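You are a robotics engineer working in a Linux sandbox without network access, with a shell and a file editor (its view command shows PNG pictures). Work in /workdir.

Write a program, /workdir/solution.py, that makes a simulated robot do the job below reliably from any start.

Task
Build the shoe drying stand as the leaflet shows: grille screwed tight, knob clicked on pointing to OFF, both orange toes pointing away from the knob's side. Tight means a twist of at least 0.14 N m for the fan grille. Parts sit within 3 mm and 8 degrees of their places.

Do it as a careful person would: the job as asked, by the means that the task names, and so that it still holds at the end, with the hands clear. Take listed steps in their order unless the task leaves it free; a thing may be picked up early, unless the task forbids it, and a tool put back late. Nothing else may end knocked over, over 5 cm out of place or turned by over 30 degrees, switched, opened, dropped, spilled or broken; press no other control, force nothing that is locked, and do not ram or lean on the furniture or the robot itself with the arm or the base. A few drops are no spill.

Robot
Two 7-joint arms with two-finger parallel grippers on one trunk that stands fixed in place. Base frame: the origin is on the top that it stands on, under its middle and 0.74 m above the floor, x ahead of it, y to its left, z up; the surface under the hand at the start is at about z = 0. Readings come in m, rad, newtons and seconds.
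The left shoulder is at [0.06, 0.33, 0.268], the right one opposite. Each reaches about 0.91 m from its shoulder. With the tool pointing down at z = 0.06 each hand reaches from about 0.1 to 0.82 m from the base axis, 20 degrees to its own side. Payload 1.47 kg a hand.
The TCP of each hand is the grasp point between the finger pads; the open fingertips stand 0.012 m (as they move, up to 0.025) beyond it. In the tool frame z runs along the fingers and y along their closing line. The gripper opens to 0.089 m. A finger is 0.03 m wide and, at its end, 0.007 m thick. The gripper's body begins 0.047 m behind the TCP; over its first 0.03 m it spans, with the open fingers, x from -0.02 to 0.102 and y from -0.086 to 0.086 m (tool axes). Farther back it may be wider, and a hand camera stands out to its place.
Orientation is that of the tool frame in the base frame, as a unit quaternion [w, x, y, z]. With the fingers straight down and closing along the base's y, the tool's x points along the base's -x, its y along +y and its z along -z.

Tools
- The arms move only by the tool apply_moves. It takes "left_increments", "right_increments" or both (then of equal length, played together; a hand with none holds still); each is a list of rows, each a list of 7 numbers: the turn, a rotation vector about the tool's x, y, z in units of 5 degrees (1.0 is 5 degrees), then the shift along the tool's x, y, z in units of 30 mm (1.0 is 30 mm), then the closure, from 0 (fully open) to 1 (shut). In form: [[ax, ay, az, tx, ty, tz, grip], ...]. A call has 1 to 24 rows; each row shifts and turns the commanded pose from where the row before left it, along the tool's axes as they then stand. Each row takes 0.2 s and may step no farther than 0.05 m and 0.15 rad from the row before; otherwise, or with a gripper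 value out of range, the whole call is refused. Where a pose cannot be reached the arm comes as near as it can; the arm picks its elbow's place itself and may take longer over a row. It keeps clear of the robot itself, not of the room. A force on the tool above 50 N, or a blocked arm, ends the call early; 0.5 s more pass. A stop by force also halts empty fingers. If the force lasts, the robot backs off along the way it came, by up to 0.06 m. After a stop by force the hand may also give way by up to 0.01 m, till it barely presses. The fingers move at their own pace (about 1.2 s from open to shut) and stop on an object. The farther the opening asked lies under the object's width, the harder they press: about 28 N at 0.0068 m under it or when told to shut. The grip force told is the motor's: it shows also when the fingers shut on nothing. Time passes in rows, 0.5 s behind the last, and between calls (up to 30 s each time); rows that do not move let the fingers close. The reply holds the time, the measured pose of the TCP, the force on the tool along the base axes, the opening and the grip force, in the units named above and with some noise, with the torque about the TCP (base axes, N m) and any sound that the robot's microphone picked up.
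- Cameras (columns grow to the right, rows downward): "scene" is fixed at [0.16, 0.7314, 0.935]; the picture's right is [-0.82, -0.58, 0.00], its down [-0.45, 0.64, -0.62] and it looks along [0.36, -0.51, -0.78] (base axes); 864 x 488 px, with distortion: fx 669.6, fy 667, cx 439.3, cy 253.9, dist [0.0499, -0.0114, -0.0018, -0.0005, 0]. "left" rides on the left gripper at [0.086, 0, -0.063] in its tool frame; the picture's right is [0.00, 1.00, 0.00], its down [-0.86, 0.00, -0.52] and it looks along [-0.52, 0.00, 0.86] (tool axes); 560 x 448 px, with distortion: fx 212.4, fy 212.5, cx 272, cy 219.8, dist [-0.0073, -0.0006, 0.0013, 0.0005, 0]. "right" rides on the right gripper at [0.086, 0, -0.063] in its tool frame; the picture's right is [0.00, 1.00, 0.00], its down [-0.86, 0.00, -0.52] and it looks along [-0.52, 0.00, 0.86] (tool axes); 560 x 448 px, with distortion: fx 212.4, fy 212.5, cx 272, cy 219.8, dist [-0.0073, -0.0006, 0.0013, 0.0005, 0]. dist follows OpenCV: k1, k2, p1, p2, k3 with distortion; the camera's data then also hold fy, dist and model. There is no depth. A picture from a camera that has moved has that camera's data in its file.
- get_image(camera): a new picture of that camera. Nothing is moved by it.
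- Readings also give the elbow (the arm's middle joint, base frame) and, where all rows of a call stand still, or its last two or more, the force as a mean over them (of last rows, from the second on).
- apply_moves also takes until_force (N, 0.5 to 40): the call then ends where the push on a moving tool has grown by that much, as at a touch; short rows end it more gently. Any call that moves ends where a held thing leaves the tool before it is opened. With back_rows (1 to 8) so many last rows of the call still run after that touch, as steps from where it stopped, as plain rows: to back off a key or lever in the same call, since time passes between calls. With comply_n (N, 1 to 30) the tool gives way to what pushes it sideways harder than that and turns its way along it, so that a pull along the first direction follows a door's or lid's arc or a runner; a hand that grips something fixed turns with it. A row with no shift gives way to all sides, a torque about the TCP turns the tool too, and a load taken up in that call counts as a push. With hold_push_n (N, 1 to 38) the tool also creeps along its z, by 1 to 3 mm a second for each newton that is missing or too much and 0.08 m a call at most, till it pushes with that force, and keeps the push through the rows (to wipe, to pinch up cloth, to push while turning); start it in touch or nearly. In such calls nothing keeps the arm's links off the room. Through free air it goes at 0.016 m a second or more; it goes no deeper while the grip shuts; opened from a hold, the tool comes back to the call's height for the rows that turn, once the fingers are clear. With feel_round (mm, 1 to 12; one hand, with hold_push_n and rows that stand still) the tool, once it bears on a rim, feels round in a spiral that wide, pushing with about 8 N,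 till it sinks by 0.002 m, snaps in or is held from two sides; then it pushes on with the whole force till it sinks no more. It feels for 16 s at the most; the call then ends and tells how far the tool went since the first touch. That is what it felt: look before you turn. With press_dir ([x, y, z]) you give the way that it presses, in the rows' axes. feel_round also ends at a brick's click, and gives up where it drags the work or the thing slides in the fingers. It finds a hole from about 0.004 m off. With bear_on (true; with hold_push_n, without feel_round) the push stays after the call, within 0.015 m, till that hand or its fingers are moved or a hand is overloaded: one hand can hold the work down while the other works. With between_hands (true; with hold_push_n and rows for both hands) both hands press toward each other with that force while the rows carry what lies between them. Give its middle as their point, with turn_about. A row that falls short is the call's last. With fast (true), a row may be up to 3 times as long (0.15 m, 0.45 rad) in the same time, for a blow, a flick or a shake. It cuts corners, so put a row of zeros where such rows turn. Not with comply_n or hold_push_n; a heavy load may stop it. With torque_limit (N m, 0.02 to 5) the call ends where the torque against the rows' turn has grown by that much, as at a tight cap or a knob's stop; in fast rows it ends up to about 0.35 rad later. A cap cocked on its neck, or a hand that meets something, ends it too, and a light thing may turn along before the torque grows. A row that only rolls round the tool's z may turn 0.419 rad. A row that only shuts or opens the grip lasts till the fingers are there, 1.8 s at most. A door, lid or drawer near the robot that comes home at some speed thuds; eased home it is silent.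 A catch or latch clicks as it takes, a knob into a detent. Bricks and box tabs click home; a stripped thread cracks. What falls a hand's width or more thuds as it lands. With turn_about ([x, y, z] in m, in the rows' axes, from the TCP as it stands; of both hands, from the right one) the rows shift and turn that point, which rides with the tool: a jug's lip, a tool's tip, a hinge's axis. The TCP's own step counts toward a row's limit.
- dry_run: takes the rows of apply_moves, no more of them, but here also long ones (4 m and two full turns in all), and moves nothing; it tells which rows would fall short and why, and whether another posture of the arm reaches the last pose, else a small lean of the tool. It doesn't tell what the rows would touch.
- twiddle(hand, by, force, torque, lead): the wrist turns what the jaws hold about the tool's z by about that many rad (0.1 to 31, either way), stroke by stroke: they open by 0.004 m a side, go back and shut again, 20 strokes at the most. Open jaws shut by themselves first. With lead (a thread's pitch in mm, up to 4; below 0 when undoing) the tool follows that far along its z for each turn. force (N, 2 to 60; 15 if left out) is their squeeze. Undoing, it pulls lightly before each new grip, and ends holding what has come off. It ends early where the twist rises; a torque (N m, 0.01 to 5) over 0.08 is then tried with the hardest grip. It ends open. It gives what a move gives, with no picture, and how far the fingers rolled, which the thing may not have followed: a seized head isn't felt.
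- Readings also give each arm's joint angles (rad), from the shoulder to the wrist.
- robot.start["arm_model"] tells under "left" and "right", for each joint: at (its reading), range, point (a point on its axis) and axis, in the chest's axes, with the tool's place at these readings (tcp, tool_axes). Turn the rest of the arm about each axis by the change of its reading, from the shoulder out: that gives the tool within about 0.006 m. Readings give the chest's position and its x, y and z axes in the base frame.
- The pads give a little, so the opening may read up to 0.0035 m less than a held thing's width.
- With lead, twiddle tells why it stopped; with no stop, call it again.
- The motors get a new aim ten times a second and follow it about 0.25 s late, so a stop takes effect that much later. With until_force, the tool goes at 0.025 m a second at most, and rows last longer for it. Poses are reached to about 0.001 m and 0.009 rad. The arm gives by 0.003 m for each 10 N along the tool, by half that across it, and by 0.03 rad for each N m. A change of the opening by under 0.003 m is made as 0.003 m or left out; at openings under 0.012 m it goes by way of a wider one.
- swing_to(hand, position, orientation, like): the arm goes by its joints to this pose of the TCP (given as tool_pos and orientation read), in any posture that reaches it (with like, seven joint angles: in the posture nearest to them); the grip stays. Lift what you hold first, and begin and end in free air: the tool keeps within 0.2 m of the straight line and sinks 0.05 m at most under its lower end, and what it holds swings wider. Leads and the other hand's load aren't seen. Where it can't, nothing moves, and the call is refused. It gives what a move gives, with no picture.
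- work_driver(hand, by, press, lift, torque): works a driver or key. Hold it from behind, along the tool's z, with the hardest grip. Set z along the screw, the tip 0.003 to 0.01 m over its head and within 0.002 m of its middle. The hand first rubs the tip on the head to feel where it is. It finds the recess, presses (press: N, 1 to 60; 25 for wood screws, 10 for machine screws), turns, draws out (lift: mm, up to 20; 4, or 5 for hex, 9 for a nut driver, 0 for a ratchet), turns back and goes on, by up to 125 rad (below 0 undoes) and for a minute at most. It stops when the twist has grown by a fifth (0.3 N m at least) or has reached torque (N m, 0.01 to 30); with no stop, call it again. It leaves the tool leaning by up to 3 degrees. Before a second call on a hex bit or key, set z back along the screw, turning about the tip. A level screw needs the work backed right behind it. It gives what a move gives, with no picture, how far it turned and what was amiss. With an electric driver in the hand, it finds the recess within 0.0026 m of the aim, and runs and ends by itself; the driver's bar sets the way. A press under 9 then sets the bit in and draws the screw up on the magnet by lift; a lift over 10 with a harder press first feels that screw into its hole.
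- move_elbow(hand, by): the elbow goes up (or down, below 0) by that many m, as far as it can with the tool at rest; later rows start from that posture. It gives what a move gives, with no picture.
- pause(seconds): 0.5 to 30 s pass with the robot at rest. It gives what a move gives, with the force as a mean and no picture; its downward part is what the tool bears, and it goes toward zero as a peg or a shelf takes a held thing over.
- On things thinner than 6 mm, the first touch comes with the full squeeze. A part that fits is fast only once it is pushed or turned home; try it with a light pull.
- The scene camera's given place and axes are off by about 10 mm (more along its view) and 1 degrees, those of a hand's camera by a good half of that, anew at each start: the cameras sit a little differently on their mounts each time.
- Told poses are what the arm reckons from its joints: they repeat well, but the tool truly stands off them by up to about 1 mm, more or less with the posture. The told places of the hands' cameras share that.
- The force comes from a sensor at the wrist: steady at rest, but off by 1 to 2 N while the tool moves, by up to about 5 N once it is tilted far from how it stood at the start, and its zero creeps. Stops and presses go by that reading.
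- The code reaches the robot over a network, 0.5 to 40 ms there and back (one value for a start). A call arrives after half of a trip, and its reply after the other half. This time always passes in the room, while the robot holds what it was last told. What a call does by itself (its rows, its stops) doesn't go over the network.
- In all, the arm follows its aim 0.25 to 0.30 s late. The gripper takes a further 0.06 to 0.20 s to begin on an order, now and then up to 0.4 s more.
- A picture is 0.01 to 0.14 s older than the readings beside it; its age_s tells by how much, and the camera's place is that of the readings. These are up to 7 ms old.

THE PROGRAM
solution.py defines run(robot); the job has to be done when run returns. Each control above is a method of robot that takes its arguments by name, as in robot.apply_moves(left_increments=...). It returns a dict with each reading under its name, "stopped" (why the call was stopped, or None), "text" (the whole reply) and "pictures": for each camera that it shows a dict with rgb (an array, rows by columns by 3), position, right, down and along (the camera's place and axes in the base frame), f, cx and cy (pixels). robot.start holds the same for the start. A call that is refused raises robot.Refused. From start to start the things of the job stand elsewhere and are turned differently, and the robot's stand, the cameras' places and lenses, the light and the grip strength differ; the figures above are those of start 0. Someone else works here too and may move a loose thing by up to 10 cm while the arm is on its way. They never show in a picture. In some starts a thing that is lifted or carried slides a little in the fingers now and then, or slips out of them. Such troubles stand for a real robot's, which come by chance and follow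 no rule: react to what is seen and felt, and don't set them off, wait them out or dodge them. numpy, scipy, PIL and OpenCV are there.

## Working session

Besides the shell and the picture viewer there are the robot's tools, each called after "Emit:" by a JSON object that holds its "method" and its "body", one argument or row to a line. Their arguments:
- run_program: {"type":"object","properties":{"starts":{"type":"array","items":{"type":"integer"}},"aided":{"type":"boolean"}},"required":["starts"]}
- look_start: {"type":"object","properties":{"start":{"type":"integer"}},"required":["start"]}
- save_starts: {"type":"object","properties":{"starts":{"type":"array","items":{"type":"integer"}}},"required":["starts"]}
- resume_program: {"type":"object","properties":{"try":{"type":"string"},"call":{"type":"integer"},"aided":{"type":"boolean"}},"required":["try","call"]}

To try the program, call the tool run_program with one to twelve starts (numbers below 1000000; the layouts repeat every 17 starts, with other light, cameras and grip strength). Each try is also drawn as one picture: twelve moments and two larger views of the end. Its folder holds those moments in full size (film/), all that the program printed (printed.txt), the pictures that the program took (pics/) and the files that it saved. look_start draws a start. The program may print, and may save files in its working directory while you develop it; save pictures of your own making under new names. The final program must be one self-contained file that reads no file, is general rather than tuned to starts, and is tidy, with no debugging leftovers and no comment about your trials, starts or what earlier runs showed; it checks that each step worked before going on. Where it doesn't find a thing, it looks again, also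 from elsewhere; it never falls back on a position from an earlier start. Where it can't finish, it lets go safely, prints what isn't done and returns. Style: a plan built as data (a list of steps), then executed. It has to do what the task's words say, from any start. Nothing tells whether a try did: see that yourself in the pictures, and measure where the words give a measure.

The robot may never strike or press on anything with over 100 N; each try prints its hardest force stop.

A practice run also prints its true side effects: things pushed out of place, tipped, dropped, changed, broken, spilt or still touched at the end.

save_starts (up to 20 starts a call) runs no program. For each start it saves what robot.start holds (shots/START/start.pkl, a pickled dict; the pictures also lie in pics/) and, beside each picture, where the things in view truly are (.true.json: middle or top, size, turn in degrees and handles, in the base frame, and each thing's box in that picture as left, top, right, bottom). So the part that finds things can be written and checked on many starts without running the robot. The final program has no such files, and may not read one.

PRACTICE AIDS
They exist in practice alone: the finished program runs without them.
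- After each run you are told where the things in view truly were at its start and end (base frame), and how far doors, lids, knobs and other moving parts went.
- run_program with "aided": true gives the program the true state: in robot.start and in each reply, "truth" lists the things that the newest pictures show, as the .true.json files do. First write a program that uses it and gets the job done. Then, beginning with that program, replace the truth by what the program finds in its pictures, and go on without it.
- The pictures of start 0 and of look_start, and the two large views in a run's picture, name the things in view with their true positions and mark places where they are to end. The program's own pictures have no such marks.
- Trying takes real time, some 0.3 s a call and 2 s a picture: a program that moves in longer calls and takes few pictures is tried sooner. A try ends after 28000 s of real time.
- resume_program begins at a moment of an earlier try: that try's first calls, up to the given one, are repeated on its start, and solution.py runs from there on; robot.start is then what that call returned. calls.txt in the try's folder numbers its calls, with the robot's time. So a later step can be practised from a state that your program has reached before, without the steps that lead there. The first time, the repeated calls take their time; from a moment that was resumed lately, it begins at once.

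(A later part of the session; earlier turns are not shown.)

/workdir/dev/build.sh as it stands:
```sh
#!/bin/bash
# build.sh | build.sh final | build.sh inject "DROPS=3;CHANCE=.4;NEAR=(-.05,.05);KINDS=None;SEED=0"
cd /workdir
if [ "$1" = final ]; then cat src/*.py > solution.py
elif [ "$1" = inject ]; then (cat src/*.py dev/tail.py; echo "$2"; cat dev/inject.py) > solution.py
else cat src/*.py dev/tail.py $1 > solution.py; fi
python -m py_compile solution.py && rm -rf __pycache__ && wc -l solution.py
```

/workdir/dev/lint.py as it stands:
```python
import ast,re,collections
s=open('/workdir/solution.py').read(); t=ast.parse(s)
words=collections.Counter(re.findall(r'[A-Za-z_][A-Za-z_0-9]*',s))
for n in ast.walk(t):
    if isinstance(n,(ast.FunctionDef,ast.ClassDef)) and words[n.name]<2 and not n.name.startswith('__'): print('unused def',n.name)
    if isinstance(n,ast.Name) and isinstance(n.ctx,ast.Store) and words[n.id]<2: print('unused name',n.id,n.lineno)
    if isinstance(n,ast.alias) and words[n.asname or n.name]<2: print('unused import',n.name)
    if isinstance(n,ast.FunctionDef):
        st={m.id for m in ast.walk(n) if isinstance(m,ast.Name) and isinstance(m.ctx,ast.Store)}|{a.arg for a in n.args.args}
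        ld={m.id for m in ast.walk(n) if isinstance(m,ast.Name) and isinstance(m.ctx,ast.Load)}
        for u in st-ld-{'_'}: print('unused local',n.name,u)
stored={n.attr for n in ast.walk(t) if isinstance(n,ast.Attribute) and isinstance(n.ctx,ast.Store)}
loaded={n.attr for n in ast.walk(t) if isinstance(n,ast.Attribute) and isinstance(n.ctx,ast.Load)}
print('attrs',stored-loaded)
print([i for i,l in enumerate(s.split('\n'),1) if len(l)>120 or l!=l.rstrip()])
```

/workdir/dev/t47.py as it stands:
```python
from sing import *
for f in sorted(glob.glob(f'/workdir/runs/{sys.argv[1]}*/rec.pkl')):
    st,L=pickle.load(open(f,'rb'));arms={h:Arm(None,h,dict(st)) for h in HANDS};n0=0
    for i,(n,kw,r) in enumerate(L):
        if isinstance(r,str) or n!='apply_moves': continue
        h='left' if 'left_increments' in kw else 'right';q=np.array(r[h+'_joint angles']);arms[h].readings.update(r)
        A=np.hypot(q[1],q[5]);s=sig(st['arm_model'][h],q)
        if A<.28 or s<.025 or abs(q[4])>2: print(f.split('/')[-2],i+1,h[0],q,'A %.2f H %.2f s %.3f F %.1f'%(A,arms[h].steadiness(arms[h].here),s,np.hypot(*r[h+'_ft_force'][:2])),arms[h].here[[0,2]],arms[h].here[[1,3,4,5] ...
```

Emit:
{"method": "run_program", "body": {
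  "starts": [160,162,163,164,165,168],
  "aided": true
}}

```text
start 160: the program ran to its end; ended at 1689 s after 893 calls; force stops 0; side effects: none; picture: runs/060_start160/film.png
truly, at the start (base frame, m): drying stand base middle [0.455, -0.272, 0.039], turned 118.0 degrees; long air duct middle [0.383, 0.067, 0.048], turned 146.0 degrees; long air duct middle [0.275, -0.424, 0.048], turned 133.0 degrees; long air duct middle [0.712, 0.194, 0.048], turned -57.0 degrees; long air duct middle [0.149, -0.22, 0.048], turned 171.0 degrees; short air duct middle [0.614, 0.122, 0.036], turned -82.0 degrees; shoe nozzle middle [0.587, -0.107, 0.029], turned -144.0 degrees; glove paddle middle [0.398, -0.005, 0.04], turned -117.0 degrees; short air duct middle [0.238, -0.305, 0.036], turned 139.0 degrees; shoe nozzle middle [0.198, -0.116, 0.029], turned -123.0 degrees; glove paddle middle [0.268, -0.064, 0.04], turned 28.0 degrees; fan wheel middle [0.633, 0.041, 0.017], turned 13.0 degrees; odor filter middle [0.5, 0.052, 0.023], turned 42.0 degrees; fan grille middle [0.292, 0.101, 0.011], turned 132.0 degrees; timer knob middle [0.168, -0.389, 0.009], turned 2.0 degrees
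truly, at the end (base frame, m): drying stand base middle [0.455, -0.272, 0.039], turned 118.0 degrees; long air duct middle [0.428, -0.138, 0.1], turned 118.0 degrees; long air duct middle [0.552, -0.367, 0.1], turned -152.0 degrees; long air duct middle [0.385, -0.239, 0.1], turned -62.0 degrees; long air duct middle [0.444, -0.348, 0.1], turned 118.0 degrees; short air duct middle [0.385, -0.239, 0.168], turned -152.0 degrees; shoe nozzle middle [0.372, -0.245, 0.216], turned 118.0 degrees; glove paddle middle [0.428, -0.138, 0.172], turned -62.0 degrees; short air duct middle [0.443, -0.348, 0.168], turned 28.0 degrees; shoe nozzle middle [0.43, -0.354, 0.216], turned 118.0 degrees; glove paddle middle [0.551, -0.367, 0.172], turned 118.0 degrees; fan wheel middle [0.483, -0.257, 0.069], turned -14.0 degrees; odor filter middle [0.52, -0.318, 0.075], turned -62.0 degrees; fan grille middle [0.483, -0.256, 0.082], turned 118.0 degrees; timer knob middle [0.462, -0.189, 0.061], turned 121.0 degrees
drop knob: Trouble at 'set the knob on its shaft': injected
drop knob: Trouble at 'set the knob on its shaft': injected
drop filter: Trouble at 'put the filter in its slot': injected
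The stand is built.
CHECK worst 1.4 mm 179 deg; filter [ 0.9  0.2 -0. ] yaw 0 tilt 179
elbow 0.30 t=1689 cpu 393s calls 892 pics 165

start 162: the program ran to its end; ended at 1578 s after 814 calls; force stops 0; side effects: none; picture: runs/060_start162/film.png
truly, at the start (base frame, m): drying stand base middle [0.541, -0.04, 0.039], turned -88.0 degrees; long air duct middle [0.386, -0.067, 0.048], turned 64.0 degrees; long air duct middle [0.681, -0.157, 0.048], turned 25.0 degrees; long air duct middle [0.524, 0.359, 0.048], turned -80.0 degrees; long air duct middle [0.516, -0.452, 0.048], turned 28.0 degrees; short air duct middle [0.348, 0.142, 0.036], turned -9.0 degrees; shoe nozzle middle [0.649, 0.181, 0.029], turned -84.0 degrees; glove paddle middle [0.544, 0.199, 0.04], turned -125.0 degrees; short air duct middle [0.465, -0.3, 0.036], turned 12.0 degrees; shoe nozzle middle [0.694, -0.316, 0.029], turned -69.0 degrees; glove paddle middle [0.433, -0.437, 0.04], turned -31.0 degrees; fan wheel middle [0.4, 0.067, 0.017], turned 13.0 degrees; odor filter middle [0.429, -0.221, 0.023], turned 6.0 degrees; fan grille middle [0.709, -0.024, 0.011], turned 65.0 degrees; timer knob middle [0.346, -0.147, 0.009], turned -126.0 degrees
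truly, at the end (base frame, m): drying stand base middle [0.54, -0.04, 0.039], turned -88.0 degrees; long air duct middle [0.505, -0.172, 0.1], turned 2.0 degrees; long air duct middle [0.584, 0.023, 0.1], turned 2.0 degrees; long air duct middle [0.496, 0.088, 0.1], turned -88.0 degrees; long air duct middle [0.588, -0.101, 0.1], turned 2.0 degrees; short air duct middle [0.584, 0.023, 0.168], turned 92.0 degrees; shoe nozzle middle [0.598, 0.024, 0.216], turned -88.0 degrees; glove paddle middle [0.504, -0.172, 0.172], turned 92.0 degrees; short air duct middle [0.588, -0.101, 0.168], turned 2.0 degrees; shoe nozzle middle [0.602, -0.101, 0.216], turned -88.0 degrees; glove paddle middle [0.495, 0.088, 0.172], turned 92.0 degrees; fan wheel middle [0.508, -0.042, 0.069], turned 19.0 degrees; odor filter middle [0.502, 0.03, 0.075], turned -88.0 degrees; fan grille middle [0.509, -0.041, 0.082], turned 29.0 degrees; timer knob middle [0.498, -0.112, 0.061], turned -88.0 degrees
drop knob: Trouble at 'set the knob on its shaft': injected
drop knob: Trouble at 'set the knob on its shaft': injected
Trouble at 'set the knob on its shaft': the right arm stopped in row 5 (right hand): the held thing left the tool
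drop knob: Trouble at 'set the knob on its shaft': injected
The stand is built.
CHECK worst 1.2 mm 0 deg
elbow 0.30 t=1578 cpu 266s calls 813 pics 146

start 163: the program ran to its end; ended at 1938 s after 958 calls; force stops 0; side effects: none; picture: runs/060_start163/film.png
truly, at the start (base frame, m): drying stand base middle [0.636, 0.043, 0.039], turned -94.0 degrees; long air duct middle [0.552, 0.365, 0.048], turned 17.0 degrees; long air duct middle [0.661, -0.391, 0.048], turned -151.0 degrees; long air duct middle [0.511, 0.451, 0.048], turned 17.0 degrees; long air duct middle [0.481, -0.048, 0.048], turned -156.0 degrees; short air duct middle [0.436, 0.312, 0.036], turned -69.0 degrees; shoe nozzle middle [0.707, 0.392, 0.029], turned 123.0 degrees; glove paddle middle [0.574, 0.25, 0.04], turned -158.0 degrees; short air duct middle [0.546, -0.195, 0.036], turned 100.0 degrees; shoe nozzle middle [0.465, -0.307, 0.029], turned 127.0 degrees; glove paddle middle [0.413, -0.174, 0.04], turned 30.0 degrees; fan wheel middle [0.388, 0.122, 0.017], turned -151.0 degrees; odor filter middle [0.78, -0.082, 0.023], turned 110.0 degrees; fan grille middle [0.399, -0.021, 0.011], turned 142.0 degrees; timer knob middle [0.695, -0.266, 0.009], turned 35.0 degrees
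truly, at the end (base frame, m): drying stand base middle [0.586, 0.036, 0.039], turned -93.0 degrees; long air duct middle [0.636, 0.096, 0.1], turned -3.0 degrees; long air duct middle [0.628, -0.029, 0.1], turned 177.0 degrees; long air duct middle [0.553, 0.168, 0.1], turned -3.0 degrees; long air duct middle [0.538, -0.091, 0.1], turned 177.0 degrees; short air duct middle [0.636, 0.096, 0.168], turned -93.0 degrees; shoe nozzle middle [0.65, 0.095, 0.216], turned -93.0 degrees; glove paddle middle [0.538, -0.091, 0.172], turned 87.0 degrees; short air duct middle [0.628, -0.029, 0.168], turned 177.0 degrees; shoe nozzle middle [0.642, -0.029, 0.216], turned -93.0 degrees; glove paddle middle [0.553, 0.169, 0.172], turned 87.0 degrees; fan wheel middle [0.554, 0.038, 0.069], turned -146.0 degrees; odor filter middle [0.554, 0.109, 0.075], turned 87.0 degrees; fan grille middle [0.554, 0.038, 0.082], turned -161.0 degrees; timer knob middle [0.537, -0.031, 0.061], turned -96.0 degrees
drop fan wheel: Trouble at 'put the fan wheel on its pin': injected
drop grille: Trouble at 'set the grille on the housing': injected
drop filter: Trouble at 'put the filter in its slot': injected
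Trouble at 'put the nozzles on the short ducts, toes away from the knob's side': the left arm stopped in row 4 (left hand): the held thing left the tool
Trouble at 'put the nozzles on the short ducts, toes away from the knob's side': the left arm stopped in row 4 (left hand): the held thing left the tool
Trouble at 'put the nozzles on the short ducts, toes away from the knob's side': the right arm stopped in row 15 (right hand): the held thing left the tool
The stand is built.
CHECK worst 1.5 mm 3 deg
elbow 0.37 t=1938 cpu 470s calls 957 pics 180

start 164: the program ran to its end; ended at 1413 s after 825 calls; force stops 0; side effects: none; picture: runs/060_start164/film.png
truly, at the start (base frame, m): drying stand base middle [0.752, -0.074, 0.039], turned -2.0 degrees; long air duct middle [0.533, 0.141, 0.048], turned -39.0 degrees; long air duct middle [0.788, -0.252, 0.048], turned 156.0 degrees; long air duct middle [0.458, 0.142, 0.048], turned -54.0 degrees; long air duct middle [0.315, -0.299, 0.048], turned -63.0 degrees; short air duct middle [0.344, 0.168, 0.036], turned 113.0 degrees; shoe nozzle middle [0.583, 0.067, 0.029], turned 65.0 degrees; glove paddle middle [0.499, 0.314, 0.04], turned 83.0 degrees; short air duct middle [0.718, -0.232, 0.036], turned 26.0 degrees; shoe nozzle middle [0.348, -0.028, 0.029], turned 35.0 degrees; glove paddle middle [0.624, -0.352, 0.04], turned 35.0 degrees; fan wheel middle [0.59, 0.258, 0.017], turned -67.0 degrees; odor filter middle [0.313, -0.157, 0.023], turned -173.0 degrees; fan grille middle [0.45, -0.047, 0.011], turned -23.0 degrees; timer knob middle [0.618, -0.233, 0.009], turned 124.0 degrees; leaflet middle [0.795, 0.339, 0.133], turned -90.0 degrees
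truly, at the end (base frame, m): drying stand base middle [0.566, -0.1, 0.039], turned -10.0 degrees; long air duct middle [0.513, -0.044, 0.1], turned -10.0 degrees; long air duct middle [0.431, -0.117, 0.1], turned 170.0 degrees; long air duct middle [0.635, -0.066, 0.1], turned -100.0 degrees; long air duct middle [0.687, -0.163, 0.1], turned -100.0 degrees; short air duct middle [0.512, -0.044, 0.168], turned 170.0 degrees; shoe nozzle middle [0.515, -0.029, 0.216], turned -10.0 degrees; glove paddle middle [0.687, -0.163, 0.172], turned -10.0 degrees; short air duct middle [0.634, -0.066, 0.168], turned -100.0 degrees; shoe nozzle middle [0.637, -0.053, 0.216], turned -11.0 degrees; glove paddle middle [0.43, -0.117, 0.172], turned -10.0 degrees; fan wheel middle [0.56, -0.131, 0.069], turned -79.0 degrees; odor filter middle [0.489, -0.123, 0.075], turned 170.0 degrees; fan grille middle [0.561, -0.132, 0.082], turned 175.0 degrees; timer knob middle [0.627, -0.157, 0.061], turned -10.0 degrees
drop grille: Trouble at 'set the grille on the housing': injected
drop grille: Trouble at 'set the grille on the housing': injected
drop short duct: Trouble at 'put the short ducts on the rear long ducts': injected
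The stand is built.
CHECK worst 1.6 mm 1 deg
elbow 0.28 t=1413 cpu 121s calls 824 pics 159

start 165: the program ran to its end; ended at 1389 s after 815 calls; force stops 0; side effects: none; picture: runs/060_start165/film.png
truly, at the start (base frame, m): drying stand base middle [0.722, -0.148, 0.039], turned 179.0 degrees; long air duct middle [0.541, 0.109, 0.048], turned 99.0 degrees; long air duct middle [0.361, -0.062, 0.048], turned 72.0 degrees; long air duct middle [0.638, 0.206, 0.048], turned 24.0 degrees; long air duct middle [0.78, -0.309, 0.048], turned -94.0 degrees; short air duct middle [0.283, 0.082, 0.036], turned -40.0 degrees; shoe nozzle middle [0.753, 0.378, 0.029], turned -162.0 degrees; glove paddle middle [0.633, 0.3, 0.04], turned 95.0 degrees; short air duct middle [0.489, -0.188, 0.036], turned -55.0 degrees; shoe nozzle middle [0.459, -0.338, 0.029], turned -122.0 degrees; glove paddle middle [0.271, -0.184, 0.04], turned -96.0 degrees; fan wheel middle [0.479, 0.101, 0.017], turned 81.0 degrees; odor filter middle [0.396, -0.207, 0.023], turned 78.0 degrees; fan grille middle [0.549, 0.01, 0.011], turned 102.0 degrees; timer knob middle [0.46, -0.069, 0.009], turned 110.0 degrees
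truly, at the end (base frame, m): drying stand base middle [0.57, -0.193, 0.039], turned -176.0 degrees; long air duct middle [0.635, -0.235, 0.1], turned 94.0 degrees; long air duct middle [0.511, -0.244, 0.1], turned 4.0 degrees; long air duct middle [0.696, -0.144, 0.1], turned -86.0 degrees; long air duct middle [0.437, -0.163, 0.1], turned -86.0 degrees; short air duct middle [0.635, -0.235, 0.168], turned -86.0 degrees; shoe nozzle middle [0.511, -0.259, 0.216], turned -176.0 degrees; glove paddle middle [0.696, -0.144, 0.172], turned -176.0 degrees; short air duct middle [0.511, -0.244, 0.168], turned -86.0 degrees; shoe nozzle middle [0.635, -0.249, 0.216], turned -176.0 degrees; glove paddle middle [0.436, -0.164, 0.172], turned -176.0 degrees; fan wheel middle [0.567, -0.162, 0.069], turned -46.0 degrees; odor filter middle [0.64, -0.152, 0.075], turned 4.0 degrees; fan grille middle [0.567, -0.161, 0.082], turned 63.0 degrees; timer knob middle [0.497, -0.154, 0.061], turned -174.0 degrees
drop knob: Trouble at 'set the knob on its shaft': injected
drop filter: Trouble at 'put the filter in its slot': injected
drop rear long duct: Trouble at 'put the long ducts on the base': injected
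The stand is built.
CHECK worst 2.4 mm 2 deg; paddle [ 1.7  1.7 -0. ] yaw 0 tilt 0
elbow 0.32 t=1389 cpu 166s calls 814 pics 155

start 168: the program ran to its end; ended at 1295 s after 747 calls; force stops 0; side effects: none; picture: runs/060_start168/film.png
truly, at the start (base frame, m): drying stand base middle [0.631, -0.01, 0.039], turned -9.0 degrees; long air duct middle [0.555, 0.38, 0.048], turned -7.0 degrees; long air duct middle [0.295, -0.01, 0.048], turned -55.0 degrees; long air duct middle [0.44, 0.375, 0.048], turned -81.0 degrees; long air duct middle [0.569, -0.162, 0.048], turned 133.0 degrees; short air duct middle [0.414, 0.095, 0.036], turned -172.0 degrees; shoe nozzle middle [0.379, 0.289, 0.029], turned -147.0 degrees; glove paddle middle [0.231, 0.062, 0.04], turned -85.0 degrees; short air duct middle [0.777, -0.161, 0.036], turned 143.0 degrees; shoe nozzle middle [0.341, -0.34, 0.029], turned 85.0 degrees; glove paddle middle [0.337, -0.105, 0.04], turned -173.0 degrees; fan wheel middle [0.396, 0.191, 0.017], turned 1.0 degrees; odor filter middle [0.682, -0.184, 0.023], turned 55.0 degrees; fan grille middle [0.523, 0.191, 0.011], turned -68.0 degrees; timer knob middle [0.418, -0.037, 0.009], turned 130.0 degrees
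truly, at the end (base frame, m): drying stand base middle [0.551, -0.019, 0.039], turned -18.0 degrees; long air duct middle [0.662, -0.098, 0.1], turned -18.0 degrees; long air duct middle [0.506, 0.044, 0.1], turned -18.0 degrees; long air duct middle [0.415, -0.016, 0.1], turned -108.0 degrees; long air duct middle [0.624, 0.005, 0.1], turned -108.0 degrees; short air duct middle [0.506, 0.044, 0.168], turned -108.0 degrees; shoe nozzle middle [0.51, 0.058, 0.216], turned -18.0 degrees; glove paddle middle [0.414, -0.016, 0.172], turned -18.0 degrees; short air duct middle [0.623, 0.005, 0.168], turned 162.0 degrees; shoe nozzle middle [0.628, 0.018, 0.216], turned -18.0 degrees; glove paddle middle [0.661, -0.098, 0.172], turned 162.0 degrees; fan wheel middle [0.541, -0.05, 0.069], turned -9.0 degrees; odor filter middle [0.471, -0.031, 0.075], turned -18.0 degrees; fan grille middle [0.541, -0.05, 0.082], turned -107.0 degrees; timer knob middle [0.603, -0.084, 0.061], turned -17.0 degrees
drop filter: Trouble at 'put the filter in its slot': injected
drop front long duct: Trouble at 'put the long ducts on the base': injected
drop front long duct: Trouble at 'put the long ducts on the base': injected
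The stand is built.
CHECK worst 1.5 mm 1 deg
elbow 0.39 t=1295 cpu 151s calls 746 pics 144
```

```bash
cd /workdir/dev && python t47.py 060 | cut -c1-200 | head -50; cd ..; dev/build.sh final; python dev/lint.py
```

```text
060_start160 278 l [-0.18 -0.43  0.29  2.74 -2.22  0.3   2.53] A 0.52 H 0.34 s 0.057 F 0.5 [0.42 0.2 ] [ -4.  20. -57.  19.]
060_start160 279 l [-0.07  0.07  0.29  2.76 -2.52  0.78  2.91] A 0.78 H 0.66 s 0.099 F 0.7 [0.42 0.07] [ -4.  19. -57.  19.]
060_start160 280 l [-0.07  0.07  0.29  2.76 -2.52  0.78  2.91] A 0.78 H 0.66 s 0.099 F 0.4 [0.42 0.07] [ -4.  19. -56.  19.]
060_start160 282 l [-0.06  0.24  0.29  2.74 -2.58  0.93  2.96] A 0.96 H 0.84 s 0.110 F 0.6 [0.42 0.03] [ -4.  19. -57.  18.]
060_start160 283 l [-0.06  0.24  0.29  2.74 -2.58  0.93  2.96] A 0.96 H 0.84 s 0.110 F 0.5 [0.42 0.03] [ -4.  19. -57.  18.]
060_start160 284 l [-0.07  0.15  0.29  2.75 -2.56  0.86  2.94] A 0.87 H 0.75 s 0.105 F 0.7 [0.42 0.05] [ -4.  19. -57.  18.]
060_start160 285 l [-0.1  -0.25  0.26  2.76 -2.41  0.48  2.73] A 0.54 H 0.34 s 0.073 F 0.7 [0.42 0.15] [ -4.  18. -57.  18.]
060_start160 409 r [ 0.47  0.53  0.58  1.9  -2.5   0.37  2.33] A 0.64 H 0.58 s 0.070 F 1.2 [0.67 0.15] [ 58.  -8. -60.  -8.]
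060_start160 410 r [ 0.45  0.75  0.61  1.89 -2.7   0.54  2.41] A 0.93 H 0.83 s 0.092 F 0.8 [0.67 0.06] [ 58.  -7. -59.  -7.]
060_start160 412 r [ 0.49  0.8   0.56  1.82 -2.62  0.46  2.37] A 0.93 H 0.86 s 0.085 F 0.9 [0.67 0.03] [ 58.  -6. -55.  -9.]
060_start160 413 r [ 0.48  0.83  0.57  1.82 -2.65  0.48  2.39] A 0.96 H 0.88 s 0.087 F 0.6 [0.67 0.03] [ 58.  -7. -55.  -9.]
060_start160 414 r [ 0.48  0.83  0.57  1.82 -2.65  0.48  2.39] A 0.96 H 0.88 s 0.087 F 1.1 [0.67 0.03] [ 58.  -7. -55.  -9.]
060_start160 415 r [ 0.47  0.72  0.58  1.84 -2.55  0.42  2.33] A 0.84 H 0.76 s 0.079 F 1.3 [0.67 0.07] [ 58.  -7. -55.  -9.]
060_start160 416 r [ 0.36  0.15  0.65  1.9  -0.78  0.2   0.79] A 0.25 H 0.20 s 0.046 F 1.0 [0.67 0.38] [ 58.  -7. -55.  -9.]
060_start160 548 l [-0.2   0.34  0.7   2.12 -2.93  0.3   2.73] A 0.45 H 0.42 s 0.065 F 0.6 [0.6  0.15] [-29.  -1. -60.  -0.]
060_start160 549 l [-0.31  0.62  0.8   2.16 -2.95  0.53  2.53] A 0.82 H 0.69 s 0.098 F 0.8 [0.6  0.07] [-29.  -1. -60.  -0.]
060_start160 551 l [-0.29  0.69  0.77  2.15 -2.97  0.59  2.51] A 0.91 H 0.78 s 0.105 F 0.6 [0.6  0.05] [-29.  -0. -60.  -1.]
060_start160 552 l [-0.29  0.72  0.77  2.14 -2.98  0.58  2.51] A 0.92 H 0.80 s 0.105 F 0.8 [0.6  0.04] [-29.  -1. -60.  -0.]
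060_start160 553 l [-0.29  0.72  0.77  2.14 -2.98  0.58  2.51] A 0.92 H 0.79 s 0.105 F 0.6 [0.6  0.04] [-29.  -1. -60.  -0.]
060_start160 554 l [-0.35  0.56  0.84  2.15 -2.9   0.47  2.51] A 0.73 H 0.60 s 0.091 F 0.8 [0.6 0.1] [-29.  -1. -60.  -1.]
060_start162 202 l [ 1.5  -0.43 -0.41  2.9  -2.46  0.54  2.52] A 0.69 H 0.25 s 0.071 F 1.2 [0.39 0.15] [-61.  14. -59.  13.]
060_start162 203 l [ 1.54 -0.3  -0.46  2.79 -2.53  0.52  2.62] A 0.61 H 0.25 s 0.072 F 1.2 [0.42 0.15] [-61.  13. -59.  13.]
060_start162 204 l [ 1.64  0.09 -0.43  2.77 -2.71  0.77  3.04] A 0.78 H 0.69 s 0.094 F 1.2 [0.42 0.06] [-61.  14. -58.  13.]
060_start162 206 l [ 1.19  0.2   0.01  2.76 -2.73  0.88  3.05] A 0.90 H 0.82 s 0.106 F 1.6 [0.42 0.03] [-61.  14. -58.  13.]
060_start162 207 l [ 1.19  0.23  0.01  2.76 -2.73  0.9   3.06] A 0.92 H 0.84 s 0.107 F 1.0 [0.42 0.03] [-61.  14. -58.  13.]
060_start162 208 l [ 1.19  0.23  0.01  2.76 -2.73  0.9   3.06] A 0.92 H 0.84 s 0.107 F 1.3 [0.42 0.03] [-61.  14. -58.  13.]
060_start162 209 l [ 1.17  0.03  0.01  2.79 -2.7   0.74  2.97] A 0.74 H 0.63 s 0.095 F 1.1 [0.42 0.07] [-61.  14. -58.  13.]
060_start162 210 l [ 0.04 -0.82  0.56  2.38 -2.08 -0.61  2.35] A 1.02 H 0.27 s 0.069 F 1.1 [0.42 0.38] [-61.  13. -59.  13.]
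060_start162 276 r [ 0.88 -0.3   0.03  2.8   2.54  0.46 -2.73] A 0.55 H 0.26 s 0.071 F 1.1 [0.41 0.15] [ 55.  14. -59.  14.]
060_start162 277 r [ 0.8   0.07  0.03  2.81  2.68  0.8  -3.  ] A 0.80 H 0.70 s 0.098 F 1.1 [0.41 0.06] [ 55.  14. -58.  14.]
060_start162 279 r [ 0.79  0.19  0.02  2.78  2.71  0.89 -3.06] A 0.91 H 0.83 s 0.105 F 1.0 [0.41 0.03] [ 55.  14. -58.  14.]
060_start162 280 r [ 0.86  0.22 -0.04  2.78  2.71  0.92 -3.06] A 0.94 H 0.85 s 0.107 F 1.1 [0.41 0.03] [ 55.  14. -58.  14.]
060_start162 281 r [ 0.87  0.22 -0.04  2.78  2.72  0.92 -3.06] A 0.94 H 0.85 s 0.107 F 1.1 [0.41 0.03] [ 55.  14. -58.  13.]
060_start162 282 r [ 0.87  0.01 -0.03  2.81  2.68  0.75 -2.98] A 0.75 H 0.63 s 0.095 F 0.9 [0.41 0.07] [ 55.  14. -58.  13.]
060_start162 283 r [ 2.02 -0.87 -0.56  2.4   2.06 -0.65 -2.34] A 1.09 H 0.29 s 0.073 F 1.0 [0.41 0.38] [ 55.  14. -58.  13.]
060_start162 424 r [ 0.57  0.11  0.11  2.76  2.1   0.88 -2.88] A 0.89 H 0.79 s 0.105 F 1.0 [0.4  0.06] [ 57.  32. -51.  32.]
060_start162 426 r [ 0.63  0.15  0.15  2.7   2.14  0.7  -2.85] A 0.72 H 0.71 s 0.091 F 0.5 [0.4  0.04] [ 58.  27. -44.  33.]
060_start162 427 r [ 0.63  0.18  0.14  2.69  2.15  0.71 -2.88] A 0.73 H 0.74 s 0.093 F 0.1 [0.4  0.03] [ 57.  28. -44.  33.]
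060_start162 428 r [ 0.63  0.18  0.15  2.69  2.15  0.71 -2.88] A 0.73 H 0.74 s 0.093 F 0.5 [0.4  0.03] [ 57.  28. -44.  33.]
060_start162 429 r [ 0.63  0.    0.17  2.73  2.04  0.65 -2.69] A 0.65 H 0.58 s 0.086 F 0.7 [0.4  0.07] [ 57.  28. -44.  33.]
060_start163 684 l [ 0.71 -0.15  0.21  2.61 -2.33  0.45  2.61] A 0.47 H 0.35 s 0.071 F 1.7 [0.47 0.17] [-49.  19. -57.  19.]
060_start163 685 l [ 0.74  0.11  0.23  2.62 -2.49  0.71  2.83] A 0.72 H 0.60 s 0.097 F 1.8 [0.47 0.09] [-49.  20. -57.  19.]
060_start163 687 l [ 0.74  0.19  0.24  2.62 -2.53  0.78  2.88] A 0.81 H 0.68 s 0.103 F 2.0 [0.46 0.06] [-49.  19. -57.  19.]
060_start163 688 l [ 0.74  0.22  0.24  2.61 -2.54  0.8   2.89] A 0.83 H 0.71 s 0.105 F 1.7 [0.47 0.05] [-49.  19. -57.  19.]
060_start163 689 l [ 0.74  0.22  0.24  2.61 -2.54  0.8   2.89] A 0.83 H 0.71 s 0.105 F 1.6 [0.47 0.05] [-49.  19. -57.  19.]
060_start163 690 l [ 0.72  0.03  0.24  2.63 -2.47  0.64  2.8 ] A 0.64 H 0.51 s 0.090 F 1.8 [0.46 0.11] [-49.  19. -57.  19.]
060_start163 822 r [ 0.4  -0.26  0.62  2.65  2.85  0.37 -2.76] A 0.45 H 0.10 s 0.062 F 1.6 [0.45 0.17] [ 57.   3. -60.   3.]
060_start163 823 r [ 0.8   0.15  0.19  2.23  3.    0.28 -3.06] A 0.32 H 0.32 s 0.057 F 1.4 [0.57 0.17] [ 57.   4. -60.   3.]
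060_start163 824 r [ 1.02  0.34 -0.04  2.27  3.01  0.51 -3.05] A 0.61 H 0.61 s 0.086 F 1.6 [0.56 0.09] [ 57.   3. -60.   3.]
060_start163 826 r [ 1.12  0.41 -0.14  2.27  3.    0.58 -3.01] A 0.71 H 0.71 s 0.095 F 1.3 [0.57 0.06] [ 57.   4. -60.   3.]
2367 solution.py
unused local paint height
unused local paint self
unused local likely_poses score
attrs set()
[]
```

```bash
cd /workdir/dev && python t47.py 060 | grep -E "A 0\.[012]|s 0\.0[01]" | cut -c1-200; cd ..; cat src/a_geometry.py src/b_kit.py
```

```text
060_start160 416 r [ 0.36  0.15  0.65  1.9  -0.78  0.2   0.79] A 0.25 H 0.20 s 0.046 F 1.0 [0.67 0.38] [ 58.  -7. -55.  -9.]
"""Builds the shoe drying stand.

The hand cameras find the base and the parts by fitting their shapes to the pictures. PLAN, at the end of this file,
lists the leaflet's steps. Each step checks its own result by sight, feel or sound; after any trouble the program
looks again and goes through the plan anew, skipping what is done.
"""
import collections
import contextlib
import functools
import itertools
import time
from dataclasses import dataclass, field, replace

import cv2
import numpy as np
from scipy import ndimage
from scipy.spatial import ConvexHull
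from scipy.spatial.transform import Rotation

MM = 0.001
HANDS = ("left", "right")


# ---------------------------------------------------------------- geometry

def frame(rotation=np.eye(3), place=(0, 0, 0)):
    pose = np.eye(4)
    pose[:3, :3], pose[:3, 3] = rotation, place
    return pose


def shift(x=0.0, y=0.0, z=0.0):
    return frame(place=(x, y, z))


def turn(axis, degrees):
    i = "xyz".index(axis)
    j, k = (i + 1) % 3, (i + 2) % 3
    pose = np.eye(4)
    pose[j, j] = pose[k, k] = np.cos(np.radians(degrees))
    pose[k, j] = np.sin(np.radians(degrees))
    pose[j, k] = -pose[k, j]
    return pose


def inverse(pose):
    return np.linalg.inv(pose)


def apply(pose, points):
    return np.asarray(points) @ pose[:3, :3].T + pose[:3, 3]


def spin(vectors):
    """Rotation matrices for rotation vectors."""
    vectors = np.array(vectors, float)
    return Rotation.from_rotvec(vectors.reshape(-1, 3)).as_matrix().reshape(vectors.shape + (3,))


def from_step(step):
    """The pose made of a shift and a rotation vector (six numbers)."""
    return frame(spin(step[3:]), step[:3])


def to_step(pose):
    return np.r_[pose[:3, 3], Rotation.from_matrix(pose[:3, :3]).as_rotvec()]


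def gap(a, b):
    """Distance (m) and angle (degrees) between two poses."""
    step = to_step(inverse(a) @ b)
    return np.linalg.norm(step[:3]), np.degrees(np.linalg.norm(step[3:]))


def apart(a, b):
    """The distance between two places, seen from above."""
    return np.linalg.norm((a - b)[:2])


def blend(a, b, share):
    return a @ from_step(to_step(inverse(a) @ b) * share)


def heading(pose):
    return np.degrees(np.arctan2(pose[1, 0], pose[0, 0]))


def wrap(degrees, period=360):
    return (degrees + period / 2) % period - period / 2


def unit(vectors):
    return vectors / (np.linalg.norm(vectors, axis=-1, keepdims=True) + 1e-12)


def dot(a, b):
    return np.einsum("...i,...i->...", a, b)


def outline(half_x, half_y, radius, z, at=(0, 0), steps=4):
    """A level rectangle with round corners, counterclockwise."""
    points = []
    for corner, (sx, sy) in enumerate([(1, 1), (-1, 1), (-1, -1), (1, -1)]):
        for angle in (corner + np.linspace(0, 1, steps)) * np.pi / 2:
            points.append((at[0] + sx * (half_x - radius) + radius * np.cos(angle),
                           at[1] + sy * (half_y - radius) + radius * np.sin(angle), z))
    return np.array(points)


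def circle(radius, z, at=(0, 0), steps=32):
    angle = np.arange(steps) * 2 * np.pi / steps
    return np.c_[at[0] + radius * np.cos(angle), at[1] + radius * np.sin(angle), np.full(steps, z)]


def prism(half_x, half_y, radius, bottom, top, bevel, at=(0, 0)):
    """A block with round upright edges and a bevel round its top."""
    return np.vstack([outline(half_x, half_y, radius, bottom, at),
                      outline(half_x, half_y, radius, top - bevel, at),
                      outline(half_x - bevel, half_y - bevel, max(radius - bevel, radius / 4), top, at)])


def drum(radius, bottom, top, at=(0, 0), steps=32):
    return np.vstack([circle(radius, bottom, at, steps), circle(radius, top, at, steps)])


def block(xs, ys, zs):
    return np.array(list(itertools.product(xs, ys, zs)), float)


def slab(profile, half, bevel, axis):
    """A convex counterclockwise profile (across, up), drawn out along x or y, with bevelled rims."""
    profile = np.array(profile, float)
    along = unit(np.roll(profile, -1, 0) - profile)
    inward = np.c_[-along[:, 1], along[:, 0]]
    before = np.roll(inward, 1, 0)
    inner = profile + bevel * (inward + before) / (1 + dot(inward, before))[:, None]
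    layers = [(inner, -half), (profile, bevel - half), (profile, half - bevel), (inner, half)]
    points = np.vstack([np.c_[np.full(len(rim), offset), rim] for rim, offset in layers])
    return points if axis == "x" else points[:, [1, 0, 2]]


class Shape:
    """A union of convex solids with marks on it, given in mm.

    A mark is a flat loop of points with the dark side on its left, seen from outside,
    and a sign: 1 if the loop is dark within, -1 if it is light within.
    """

    def __init__(self, solids, marks=()):
        self.solids = [np.asarray(solid, float) * MM for solid in solids]
        loops = [np.asarray(loop, float) * MM for loop, _ in marks]
        self.points = np.vstack(self.solids + loops)
        self.middles = np.array([(solid.min(0) + solid.max(0)) / 2 for solid in self.solids])
        self.radii = np.array([np.linalg.norm(solid - middle, axis=1).max()
                               for solid, middle in zip(self.solids, self.middles)])
        self.middle = (self.points.min(0) + self.points.max(0)) / 2
        self.radius = np.linalg.norm(self.points - self.middle, axis=1).max()
        self.planes, edges, first = [], [], 0
        for number, solid in enumerate(self.solids):
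            hull = ConvexHull(solid)
            self.planes.append(np.unique(hull.equations.round(6) + 0.0, axis=0))
            for face, corner in np.ndindex(hull.neighbors.shape):
                other = hull.neighbors[face, corner]
                one, two = hull.equations[face, :3], hull.equations[other, :3]
                if face < other and one @ two < 1 - 1e-9:
                    ends = np.delete(hull.simplices[face], corner) + first
                    edges.append((ends, one, two, unit(one + two), number))
            first += len(solid)
        for loop, (_, sign) in zip(loops, marks):
            following = np.roll(loop, -1, 0)
            normal = unit(np.cross(loop, following).sum(0))
            for i, along in enumerate(unit(following - loop)):
                ends = np.array([i, (i + 1) % len(loop)]) + first
                edges.append((ends, normal, -normal, sign * np.cross(along, normal), -1))
            first += len(loop)
        self.ends, self.face, self.other_face, self.outward, self.owner = map(np.array, zip(*edges))

    def cloud(self):
        """Points all over the surface, closer together on small solids."""
        points = []
        for solid, radius in zip(self.solids, self.radii):
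            spacing = np.clip(radius / 7, 0.004, 0.012)
            for corners in solid[ConvexHull(solid).simplices]:
                count = int(np.ptp(corners, axis=0).max() / spacing) + 1
                shares = np.array([(i, j, count - i - j) for i in range(count + 1) for j in range(count + 1 - i)])
                points.append(shares @ corners / count)
        points = np.vstack(points)
        return points[np.unique((points / 0.003).round(), axis=0, return_index=True)[1]]

    def inner(self):
        """A few points that lie a little under the surface."""
        points = self.cloud[np.random.default_rng(0).choice(len(self.cloud), 60)]
        return points + unit(self.middle - points) * (0.003 + self.radius / 25)

    def distance(self, points):
        """A lower bound on the distance of each point from the shape; below zero within it."""
        return np.min([(points @ planes[:, :3].T + planes[:, 3]).max(1) for planes in self.planes], axis=0)

    def hits(self, eyes, rays, swell=0.0):
        """Where each ray enters each solid, in lengths of the ray (inf for a miss)."""
        eyes, rays = np.broadcast_arrays(eyes, rays)
        result = np.full((len(self.solids), len(rays)), np.inf)
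        to_middles = self.middles[:, None] - eyes
        ahead = np.maximum(dot(to_middles, unit(rays)), 0)
        near = dot(to_middles, to_middles) - ahead ** 2 < (self.radii[:, None] + swell) ** 2
        for number in np.flatnonzero(near.any(1)):
            normals, offsets = self.planes[number][:, :3].T, self.planes[number][:, 3]
            rate = rays[near[number]] @ normals + 1e-12
            at = (swell - eyes[near[number]] @ normals - offsets) / rate
            enter = np.where(rate < 0, at, 0).max(1)
            leave = np.where(rate > 0, at, np.inf).min(1)
            result[number, near[number]] = np.where(enter < leave, enter, np.inf)
        return result


# ---------------------------------------------------------------- the kit (sizes in mm)

@dataclass(eq=False)
class Kind:
    """A kind of thing. Its frame has its origin under the middle of its foot."""
    name: str
    shape: Shape
    colour: str = None
    period: int = 360       # the turn after which it is the same again; 0 if it is round
    pinches: tuple = ()     # (closing axes, point between the pads, width); the first is the one for mounting
    topples: tuple = ()     # turns into the other poses in which it can lie, the easiest to right first
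    spots: tuple = ()       # (point, colour) where it shows another colour
    on_side: Shape = None   # its shape with the marks that show only while it lies on its side
    close_up: Shape = None  # its shape with the marks that show only from close by

    @property
    def round(self):
        return self.pinches[0][0] == "round"

    def turns(self):
        """The turns about its axis after which it has the same outline."""
        return np.array([turn("z", angle) for angle in range(0, 360, 3 if self.round else self.period)])

    def rests(self):
        """Its poses on a level top, the upright one first."""
        turns = [np.eye(4)] + [turn(*topple) for topple in self.topples]
        return [shift(z=-apply(pose, np.vstack(self.shape.solids))[:, 2].min()) @ pose for pose in turns]


@dataclass(eq=False)
class Thing:
    kind: Kind
    pose: np.ndarray
    lost: bool = False

    @property
    def middle(self):
        return apply(self.pose, self.kind.shape.middle)

    @property
    def top(self):
        return apply(self.pose, self.kind.shape.points)[:, 2].max()

    @property
    def upright(self):
        return self.pose[2, 2] > 0.98


@dataclass(eq=False)
class Seat:
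    """Where a part belongs, in the base's frame."""
    name: str
    kind: Kind
    place: tuple
    entry: float            # how far above its place the part meets the seat
    proud: float = 0        # how far above its place it stands till it is screwed or clicked home
    on: "Seat" = None

    def pose(self, base):
        return base.pose @ shift(*np.array(self.place) * MM)


DECK = 52
REAR, FRONT = [(-62, 46), (62, 46)], [(-130, -40), (130, -40)]
HOUSING, SLOT, SHAFT = (0, -32), (-72, -36), (70, -45)


def base_shape():
    solids = [prism(160, 80, 7, 0, DECK, 4), drum(27, DECK, 78, HOUSING), prism(9.9, 28.8, 1, DECK, 72.7, 0.3, SLOT),
              drum(3, DECK, 63.7, SHAFT, 12)] + [prism(13, 13, 4, DECK, 68.6, 2.2, at) for at in REAR + FRONT]
    marks = [(outline(9.6, 9.6, 2, 68.6, at), 1) for at in REAR + FRONT]
    marks += [(circle(23.2, 78, HOUSING), 1), (circle(2.5, 74.4, HOUSING, 12), -1), (circle(2.7, 63.7, SHAFT, 12), -1),
              (outline(9.9, 28.8, 0.3, 72.7, SLOT, 2), -1), (outline(7.9, 26.8, 0.3, 72.7, SLOT, 2), 1)]
    return Shape(solids, marks)


def duct_shape(body):
    spigot = np.vstack([outline(13.4, 13.4, 4.5, body), outline(13.4, 13.4, 4.5, body + 14.3),
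                        outline(11.6, 11.6, 2.7, body + 16.8)])
    return Shape([prism(17.1, 17.1, 5, 0, body, 0.1), spigot], [(outline(9.6, 9.6, 3, body + 16.8), 1)])


def nozzle_shape():
    toe = [(-17, 26), (16.6, 26), (45.6, 46.5), (40.8, 58.2), (-6.1, 57.8), (-16.2, 45.1)]
    return Shape([prism(17.2, 17.2, 5.5, 0, 26, 0.7), slab(toe, 17, 1.9, "x")],
                 [(outline(11, 1.5, 0.2, 58.4, (0, 5.5 + 8 * i), 2), 1) for i in range(4)])


def both_faces(across, up, half, axis):
    """A dark upright rectangle on two opposite faces."""
    loop = np.array([(half, across[i], up[j]) for i, j in [(0, 0), (1, 0), (1, 1), (0, 1)]], float)
    return [(apply(turn("z", angle + (90 if axis == "y" else 0)), loop), 1) for angle in (0, 180)]


def paddle_shape():
    edge = [(15.7, 26), (25.5, 50.2), (18, 73.5), (9.6, 80)]
    blade = slab(edge + [(-x, z) for x, z in edge[::-1]], 8, 1.6, "y")
    slots = [mark for x in (-10, 0, 10) for mark in both_faces((x - 1.5, x + 1.5), (41.5, 66.5), 8, "y")]
    return Shape([prism(17, 17, 5.5, 0, 24.4, 0.7), blade], slots)


def bore(radius):
    """A dark hole in the underside. It is all that tells the two ends of some parts apart, so it counts thrice."""
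    return [(circle(radius, 0, steps=12)[::-1], 1)] * 3


def fan_shape(lit_rim=False):
    facet = np.array([(21, -5.6, -0.4), (21, 5.6, -0.4), (21, 5.6, 2.4), (21, -5.6, 2.4)])
    rim = [(apply(turn("z", angle), facet), -1) for angle in range(0, 360, 30) if lit_rim]
    return Shape([drum(21.9, 0, 1.4), drum(20.2, 1.4, 14), drum(7.1, 14, 34.2)],
                 [(circle(3.1, 34.2, steps=12), 1), (circle(7.1, 34.2), -1), *bore(3.1), *rim])


def grille_shape():
    rings = [(circle(26.5 - 3 * i, 22.3), (-1) ** i) for i in range(6)]
    return Shape([drum(30.1, 0, 22.2)], rings + [(circle(27, 0)[::-1], 1)])


def knob_shape():
    pointer = outline(1.3, 4.8, 0.1, 18.35, (0, 7.3), 2), -1
    return Shape([np.vstack([drum(14, 0, 16.9), circle(12.9, 18)])], [pointer, *bore(3.3)])


def filter_shape(lit_ends=False):
    bevel = np.array([(4.5, 25.3, 44.7), (-4.5, 25.3, 44.7), (-4.5, 23.8, 46.2), (4.5, 23.8, 46.2)])
    ends = [(apply(turn("z", angle), bevel), -1) for angle in (0, 180) if lit_ends]
    return Shape([prism(6, 25.3, 2, 0, 46, 1.5)], both_faces((-20.4, 20.4), (13.6, 32.3), 6, "x") + ends)


def leaflet_shape():
    lean = turn("x", 62)
    sheet = apply(lean, block((-210, 210), (0, 300), (-2, 0)))
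    return Shape([sheet], [(apply(lean, outline(64, 32, 0.1, 0, (100, 44), 2)), 1)])


def fingertip(opening):
    """How far the fingertips stand beyond the TCP."""
    return np.sqrt(55 ** 2 - (opening / 2 - 9) ** 2) - 30


@functools.lru_cache(maxsize=None)
def hand_shape(opening):
    """The gripper with its linkage and wrist, in the tool's frame."""
    y, tip = opening / 2, fingertip(opening)
    solids = [block((-20, 20), (-56, 56), (-47, -150)), block((-60, 38), (-45, 45), (-100, -160)),
              drum(46, -290, -160, steps=12)]
    for side in (1, -1):
        solids += [block((-15, 15), (side * y, side * (y + 7)), (tip, tip - 10)),
                   block((-16, 16), (side * y, side * (y + 13)), (tip - 7, tip - 42)),
                   np.vstack([block((-12, 12), (side * (y + 1), side * (y + 18)), (tip - 38,)),
                              block((-12, 12), (side * (y + 26),), (tip - 50,)),
                              block((-12, 12), (side * 10, side * (y + 42)), (tip - 70, tip - 78))])]
    return Shape(solids)


def duct(name, body, colour, *more_pinches):
    return Kind(name, duct_shape(body), colour, 90,
                pinches=[("xy", (0, 0, body - 12), 34), ("xy", (0, 0, 16), 34), *more_pinches],
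                topples=[("x", 90), ("x", 180)], spots=[((0, 0, body + 16), "black")])


BASE = Kind("base", base_shape(), "black", pinches=[("round", (*HOUSING, 68), 53)])
BARE_DECK = Kind("deck", Shape([block((-154, 154), (-74, 74), (DECK - 1, DECK))]))
FITTINGS = Kind("fittings on the deck", Shape([solid / MM for solid in BASE.shape.solids[1:]]))
LEAFLET = Kind("leaflet", leaflet_shape(), spots=[
    (apply(turn("x", 62), (x, y, 0)), colour) for x, y, colour in
    [(75, 68, "orange"), (125, 68, "orange"), (49, 28, "blue"), (152, 28, "blue"), (50, 58, "black"),
     (100, 60, "black"), (150, 58, "black"), (15, 45, "light"), (185, 45, "light"), (150, 92, "light")]])
WALL = Kind("wall behind the leaflet", Shape([block((-1500, 1500), (275, 700), (0, 900))]))
ROOM_TO_WORK = Kind("room to work", Shape([drum(140, 0, 10, steps=16)]))
COLUMN = Kind("column of the robot", Shape([drum(65, 0, 900, steps=16)]))
OPEN_FINGERS = Kind("ends of the open fingers", Shape([
    np.vstack([block((-14.5, 15), (side * 44.75, side * y), (z,)) for y, z in [(51.9, 10.8), (53.5, -23)]])
    for side in (1, -1)]))

FAN = Kind("fan wheel", fan_shape(), "pale", 0, pinches=[("round", (0, 0, 33), 14), ("round", (0, 0, 14), 41)],
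           topples=[("x", 90), ("x", 127)], spots=[((4, 0, 34), "white"), ((-4, 0, 34), "white")],
           on_side=fan_shape(lit_rim=True))
GRILLE = Kind("grille", grille_shape(), "grey", 0, topples=[("x", 90), ("x", 180)],
              pinches=[("round", (0, 0, 17), 60), ("round", (0, 0, 7), 60), ("z", (0, 0, 11), 22)])
KNOB = Kind("knob", knob_shape(), "orange", topples=[("x", 90), ("x", 180)],
            pinches=[("round", (0, 0, 16), 28), ("round", (0, 0, 5), 28), ("z", (0, 0, 9), 18)])
FILTER = Kind("filter", filter_shape(), "green", 180, topples=[("y", 90), ("x", 90)],
              pinches=[("x", (0, 0, 38), 12), ("y", (0, 0, 32), 50), ("z", (0, 0, 23), 46)],
              close_up=filter_shape(lit_ends=True))
LONG_DUCT = duct("long duct", 80, "grey")
SHORT_DUCT = duct("short duct", 55, "white", ("z", (0, 0, 36), 72))
NOZZLE = Kind("nozzle", nozzle_shape(), "orange",
              pinches=[("x", (0, 3, 37), 34), ("y", (0, 14, 45), 62), ("y", (0, 0, 12), 34)],
              topples=[("x", -58.4), ("x", 92.4), ("y", 90), ("y", -90), ("x", 128.5), ("x", 180)])
PADDLE = Kind("paddle", paddle_shape(), "blue", 180,
              pinches=[("y", (0, 0, 57), 16), ("x", (0, 0, 48), 50), ("xy", (0, 0, 12), 34)],
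              topples=[("x", 99.5), ("y", 80.5), ("x", 180)])
PARTS = {NOZZLE: 2, PADDLE: 2, FILTER: 1, KNOB: 1, LONG_DUCT: 4, GRILLE: 1, SHORT_DUCT: 2, FAN: 1}

FAN_SEAT = Seat("fan wheel", FAN, (*HOUSING, DECK), entry=24)
GRILLE_SEAT = Seat("grille", GRILLE, (*HOUSING, 71), entry=7, proud=6)
KNOB_SEAT = Seat("knob", KNOB, (*SHAFT, DECK), entry=13, proud=1.2)
FILTER_SEAT = Seat("filter", FILTER, (*SLOT, DECK), entry=21)
REAR_SEATS = [Seat("rear long duct", LONG_DUCT, (*at, DECK), entry=16) for at in REAR]
FRONT_SEATS = [Seat("front long duct", LONG_DUCT, (*at, DECK), entry=16) for at in FRONT]
SHORT_SEATS = [Seat("short duct", SHORT_DUCT, (*seat.place[:2], DECK + 80), entry=16, on=seat) for seat in REAR_SEATS]
NOZZLE_SEATS = [Seat("nozzle", NOZZLE, (*seat.place[:2], DECK + 135), entry=16, on=seat) for seat in SHORT_SEATS]
PADDLE_SEATS = [Seat("paddle", PADDLE, (*seat.place[:2], DECK + 80), entry=16, on=seat) for seat in FRONT_SEATS]
SEATS = [FAN_SEAT, GRILLE_SEAT, KNOB_SEAT, FILTER_SEAT,
         *REAR_SEATS, *FRONT_SEATS, *SHORT_SEATS, *NOZZLE_SEATS, *PADDLE_SEATS]
```

```bash
cd /workdir; grep -nE '#|"""' src/d_sight.py src/e_room.py src/e_rummage.py | cut -d: -f3- | sed 's/^ *//' ; grep -nE 'open\(|pickle|truth|imwrite|print\(' solution.py
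```

```text
# ---------------------------------------------------------------- fitting shapes to pictures
ON_TOP = np.array([0.02, 0.02, 0, 0, 0, 0.5])      # how far a pose may be off: shifts (m) and turns (rad)
"""What is learnt about a hand's camera: the error of its told place, and how the table looks to it."""
"""One picture of a hand's camera, freed of the lens's distortion."""
"""For each named colour, a picture of where it is seen; all are judged against the table's."""
"""The matrix from points in a frame to pixels times depth."""
"""The pixels of points, and whether they lie within the picture."""
"""A picture of where neither these things nor the gripper are seen."""
"""Points on the thing's outline and marks that should show, their outward normals in the picture,
and whether they belong to a mark."""
shown &= local[:, 2] > shape.points[:, 2].min() + 0.001     # they go on where this shape ends
"""How far along its normal the best edge lies from each point (pixels), and how strong it is."""
"""The blurred picture's slopes to the right and down, in 64ths. To spare memory, few blurs are kept."""
"""From 0 to 1, how well the picture's slopes at the points agree with edges that have these normals."""
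"""By how much more the thing's colour shows just within its outline than just without, up to 1."""
"""Offsets of the picture's edges from the thing's, their weights, and the change of each
offset with a shift of its point."""
"""Move the things till their edges lie on those in the pictures, looking ever less far for these.
with `by_fingers`, the open fingers count toward that, which needs a good guess to begin with."""
weights *= 10       # the work is done at their distance, not at the table's
"""The share of the thing's edges (above a height) that the pictures bear out, and on how many points that rests."""
# ---------------------------------------------------------------- searching
"""Points that should show a certain colour when the thing stands on the table: (point, colour, weight)."""
"""So many cells that score best, each some cells apart from the others."""
"""What several pictures say about the colour of each point above an area of the table."""
"""A picture that is 2 where the colour is seen, 1 where it is not, and 0 where the view is blocked."""
"""The upright poses in which the colours fit best, with a score up to 1."""
"""The views that show the thing largest and least hidden."""
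"""The thing turned about the upright through its middle."""
"""Shift a thing by that offset which lays its edges best on the blurred pictures'; tell how well they agree."""
"""Level shifts on a grid that suits the thing's size, and for each view the blur that suits the grid."""
"""From a rough pose, try all turns and small shifts, and fit the best few; give the winner and its support."""
"""Whether a good part of one thing would lie within the other."""
"""Up to so many things of a kind that stand on the table, other than the known ones."""
# ---------------------------------------------------------------- what stands where
"""The patch of the map that a thing covers, and its heights there, widened by each of the margins."""
"""A map of the heights that a hand has to stay above."""
"""For each pose, how many of the margins the forearm and a cloud on the tool keep."""
"""The things on the table as they were last seen, and how far the work has come."""
"""What a hand has to keep clear of. A lost part may yet stand where it stood, or on a seat open to it."""
"""The base and what is seated on it, each just where it belongs."""
"""Note a new pose; what is seated goes along with the base."""
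"""Note that a part, and all that is stacked on it, has to be mounted anew."""
"""Note where there is table: between the things, and wherever its colour shows."""
# ---------------------------------------------------------------- finding a part that has fallen
"""The thing put just into one of its rests on the table or the deck, if it is that near to one; else None."""
"""The search for a part that may lie anyhow, on the table, on the base or against something."""
"""The glossy deck is as pale as some parts, so on it these are told by their edges."""
"""The places near the cameras where most of the part's colour is left over."""
"""The part turned so and laid near a place on whatever is there, and how well the colours fit it.
A place above the table is taken as it is."""
"""How clearly more of its edges are borne out than would be by chance; less if it is sunk or afloat."""
"""The poses that might account for a patch, each with its merit."""
"""The rests on the table round a place, each with its merit. These are found by their edges alone,
since in some light a part has the colour of the table."""
"""The pose that a part most likely has now, or None if it is not to be seen."""
if found and part.kind is FILTER and found.pose[2, 2] < -0.1:       # it is the same either way up
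1097:    def is_open(self, seat):
1104:                  if self.is_open(seat) and any(thing.kind is seat.kind for thing in self.lost)]
1793:            if near and seat.kind is part.kind and scene.is_open(seat) and part not in scene.seated.values():
2359:            print(f"Trouble at '{step.aim}': {trouble}")
2364:                print("Not done:", "; ".join(step.aim for step in PLAN[number:]))
2367:    print("The stand is built.")
```

```bash
cd /workdir && cp solution.py dev/final_061.py && rm -rf dev/src_061 && cp -r src dev/src_061 && md5sum solution.py && df -h /workdir | tail -1
```

```text
bf3642c610b6cf2e301a34febcdb57bf  solution.py
/dev/vda        252G  8.2G   73G  11% /
```

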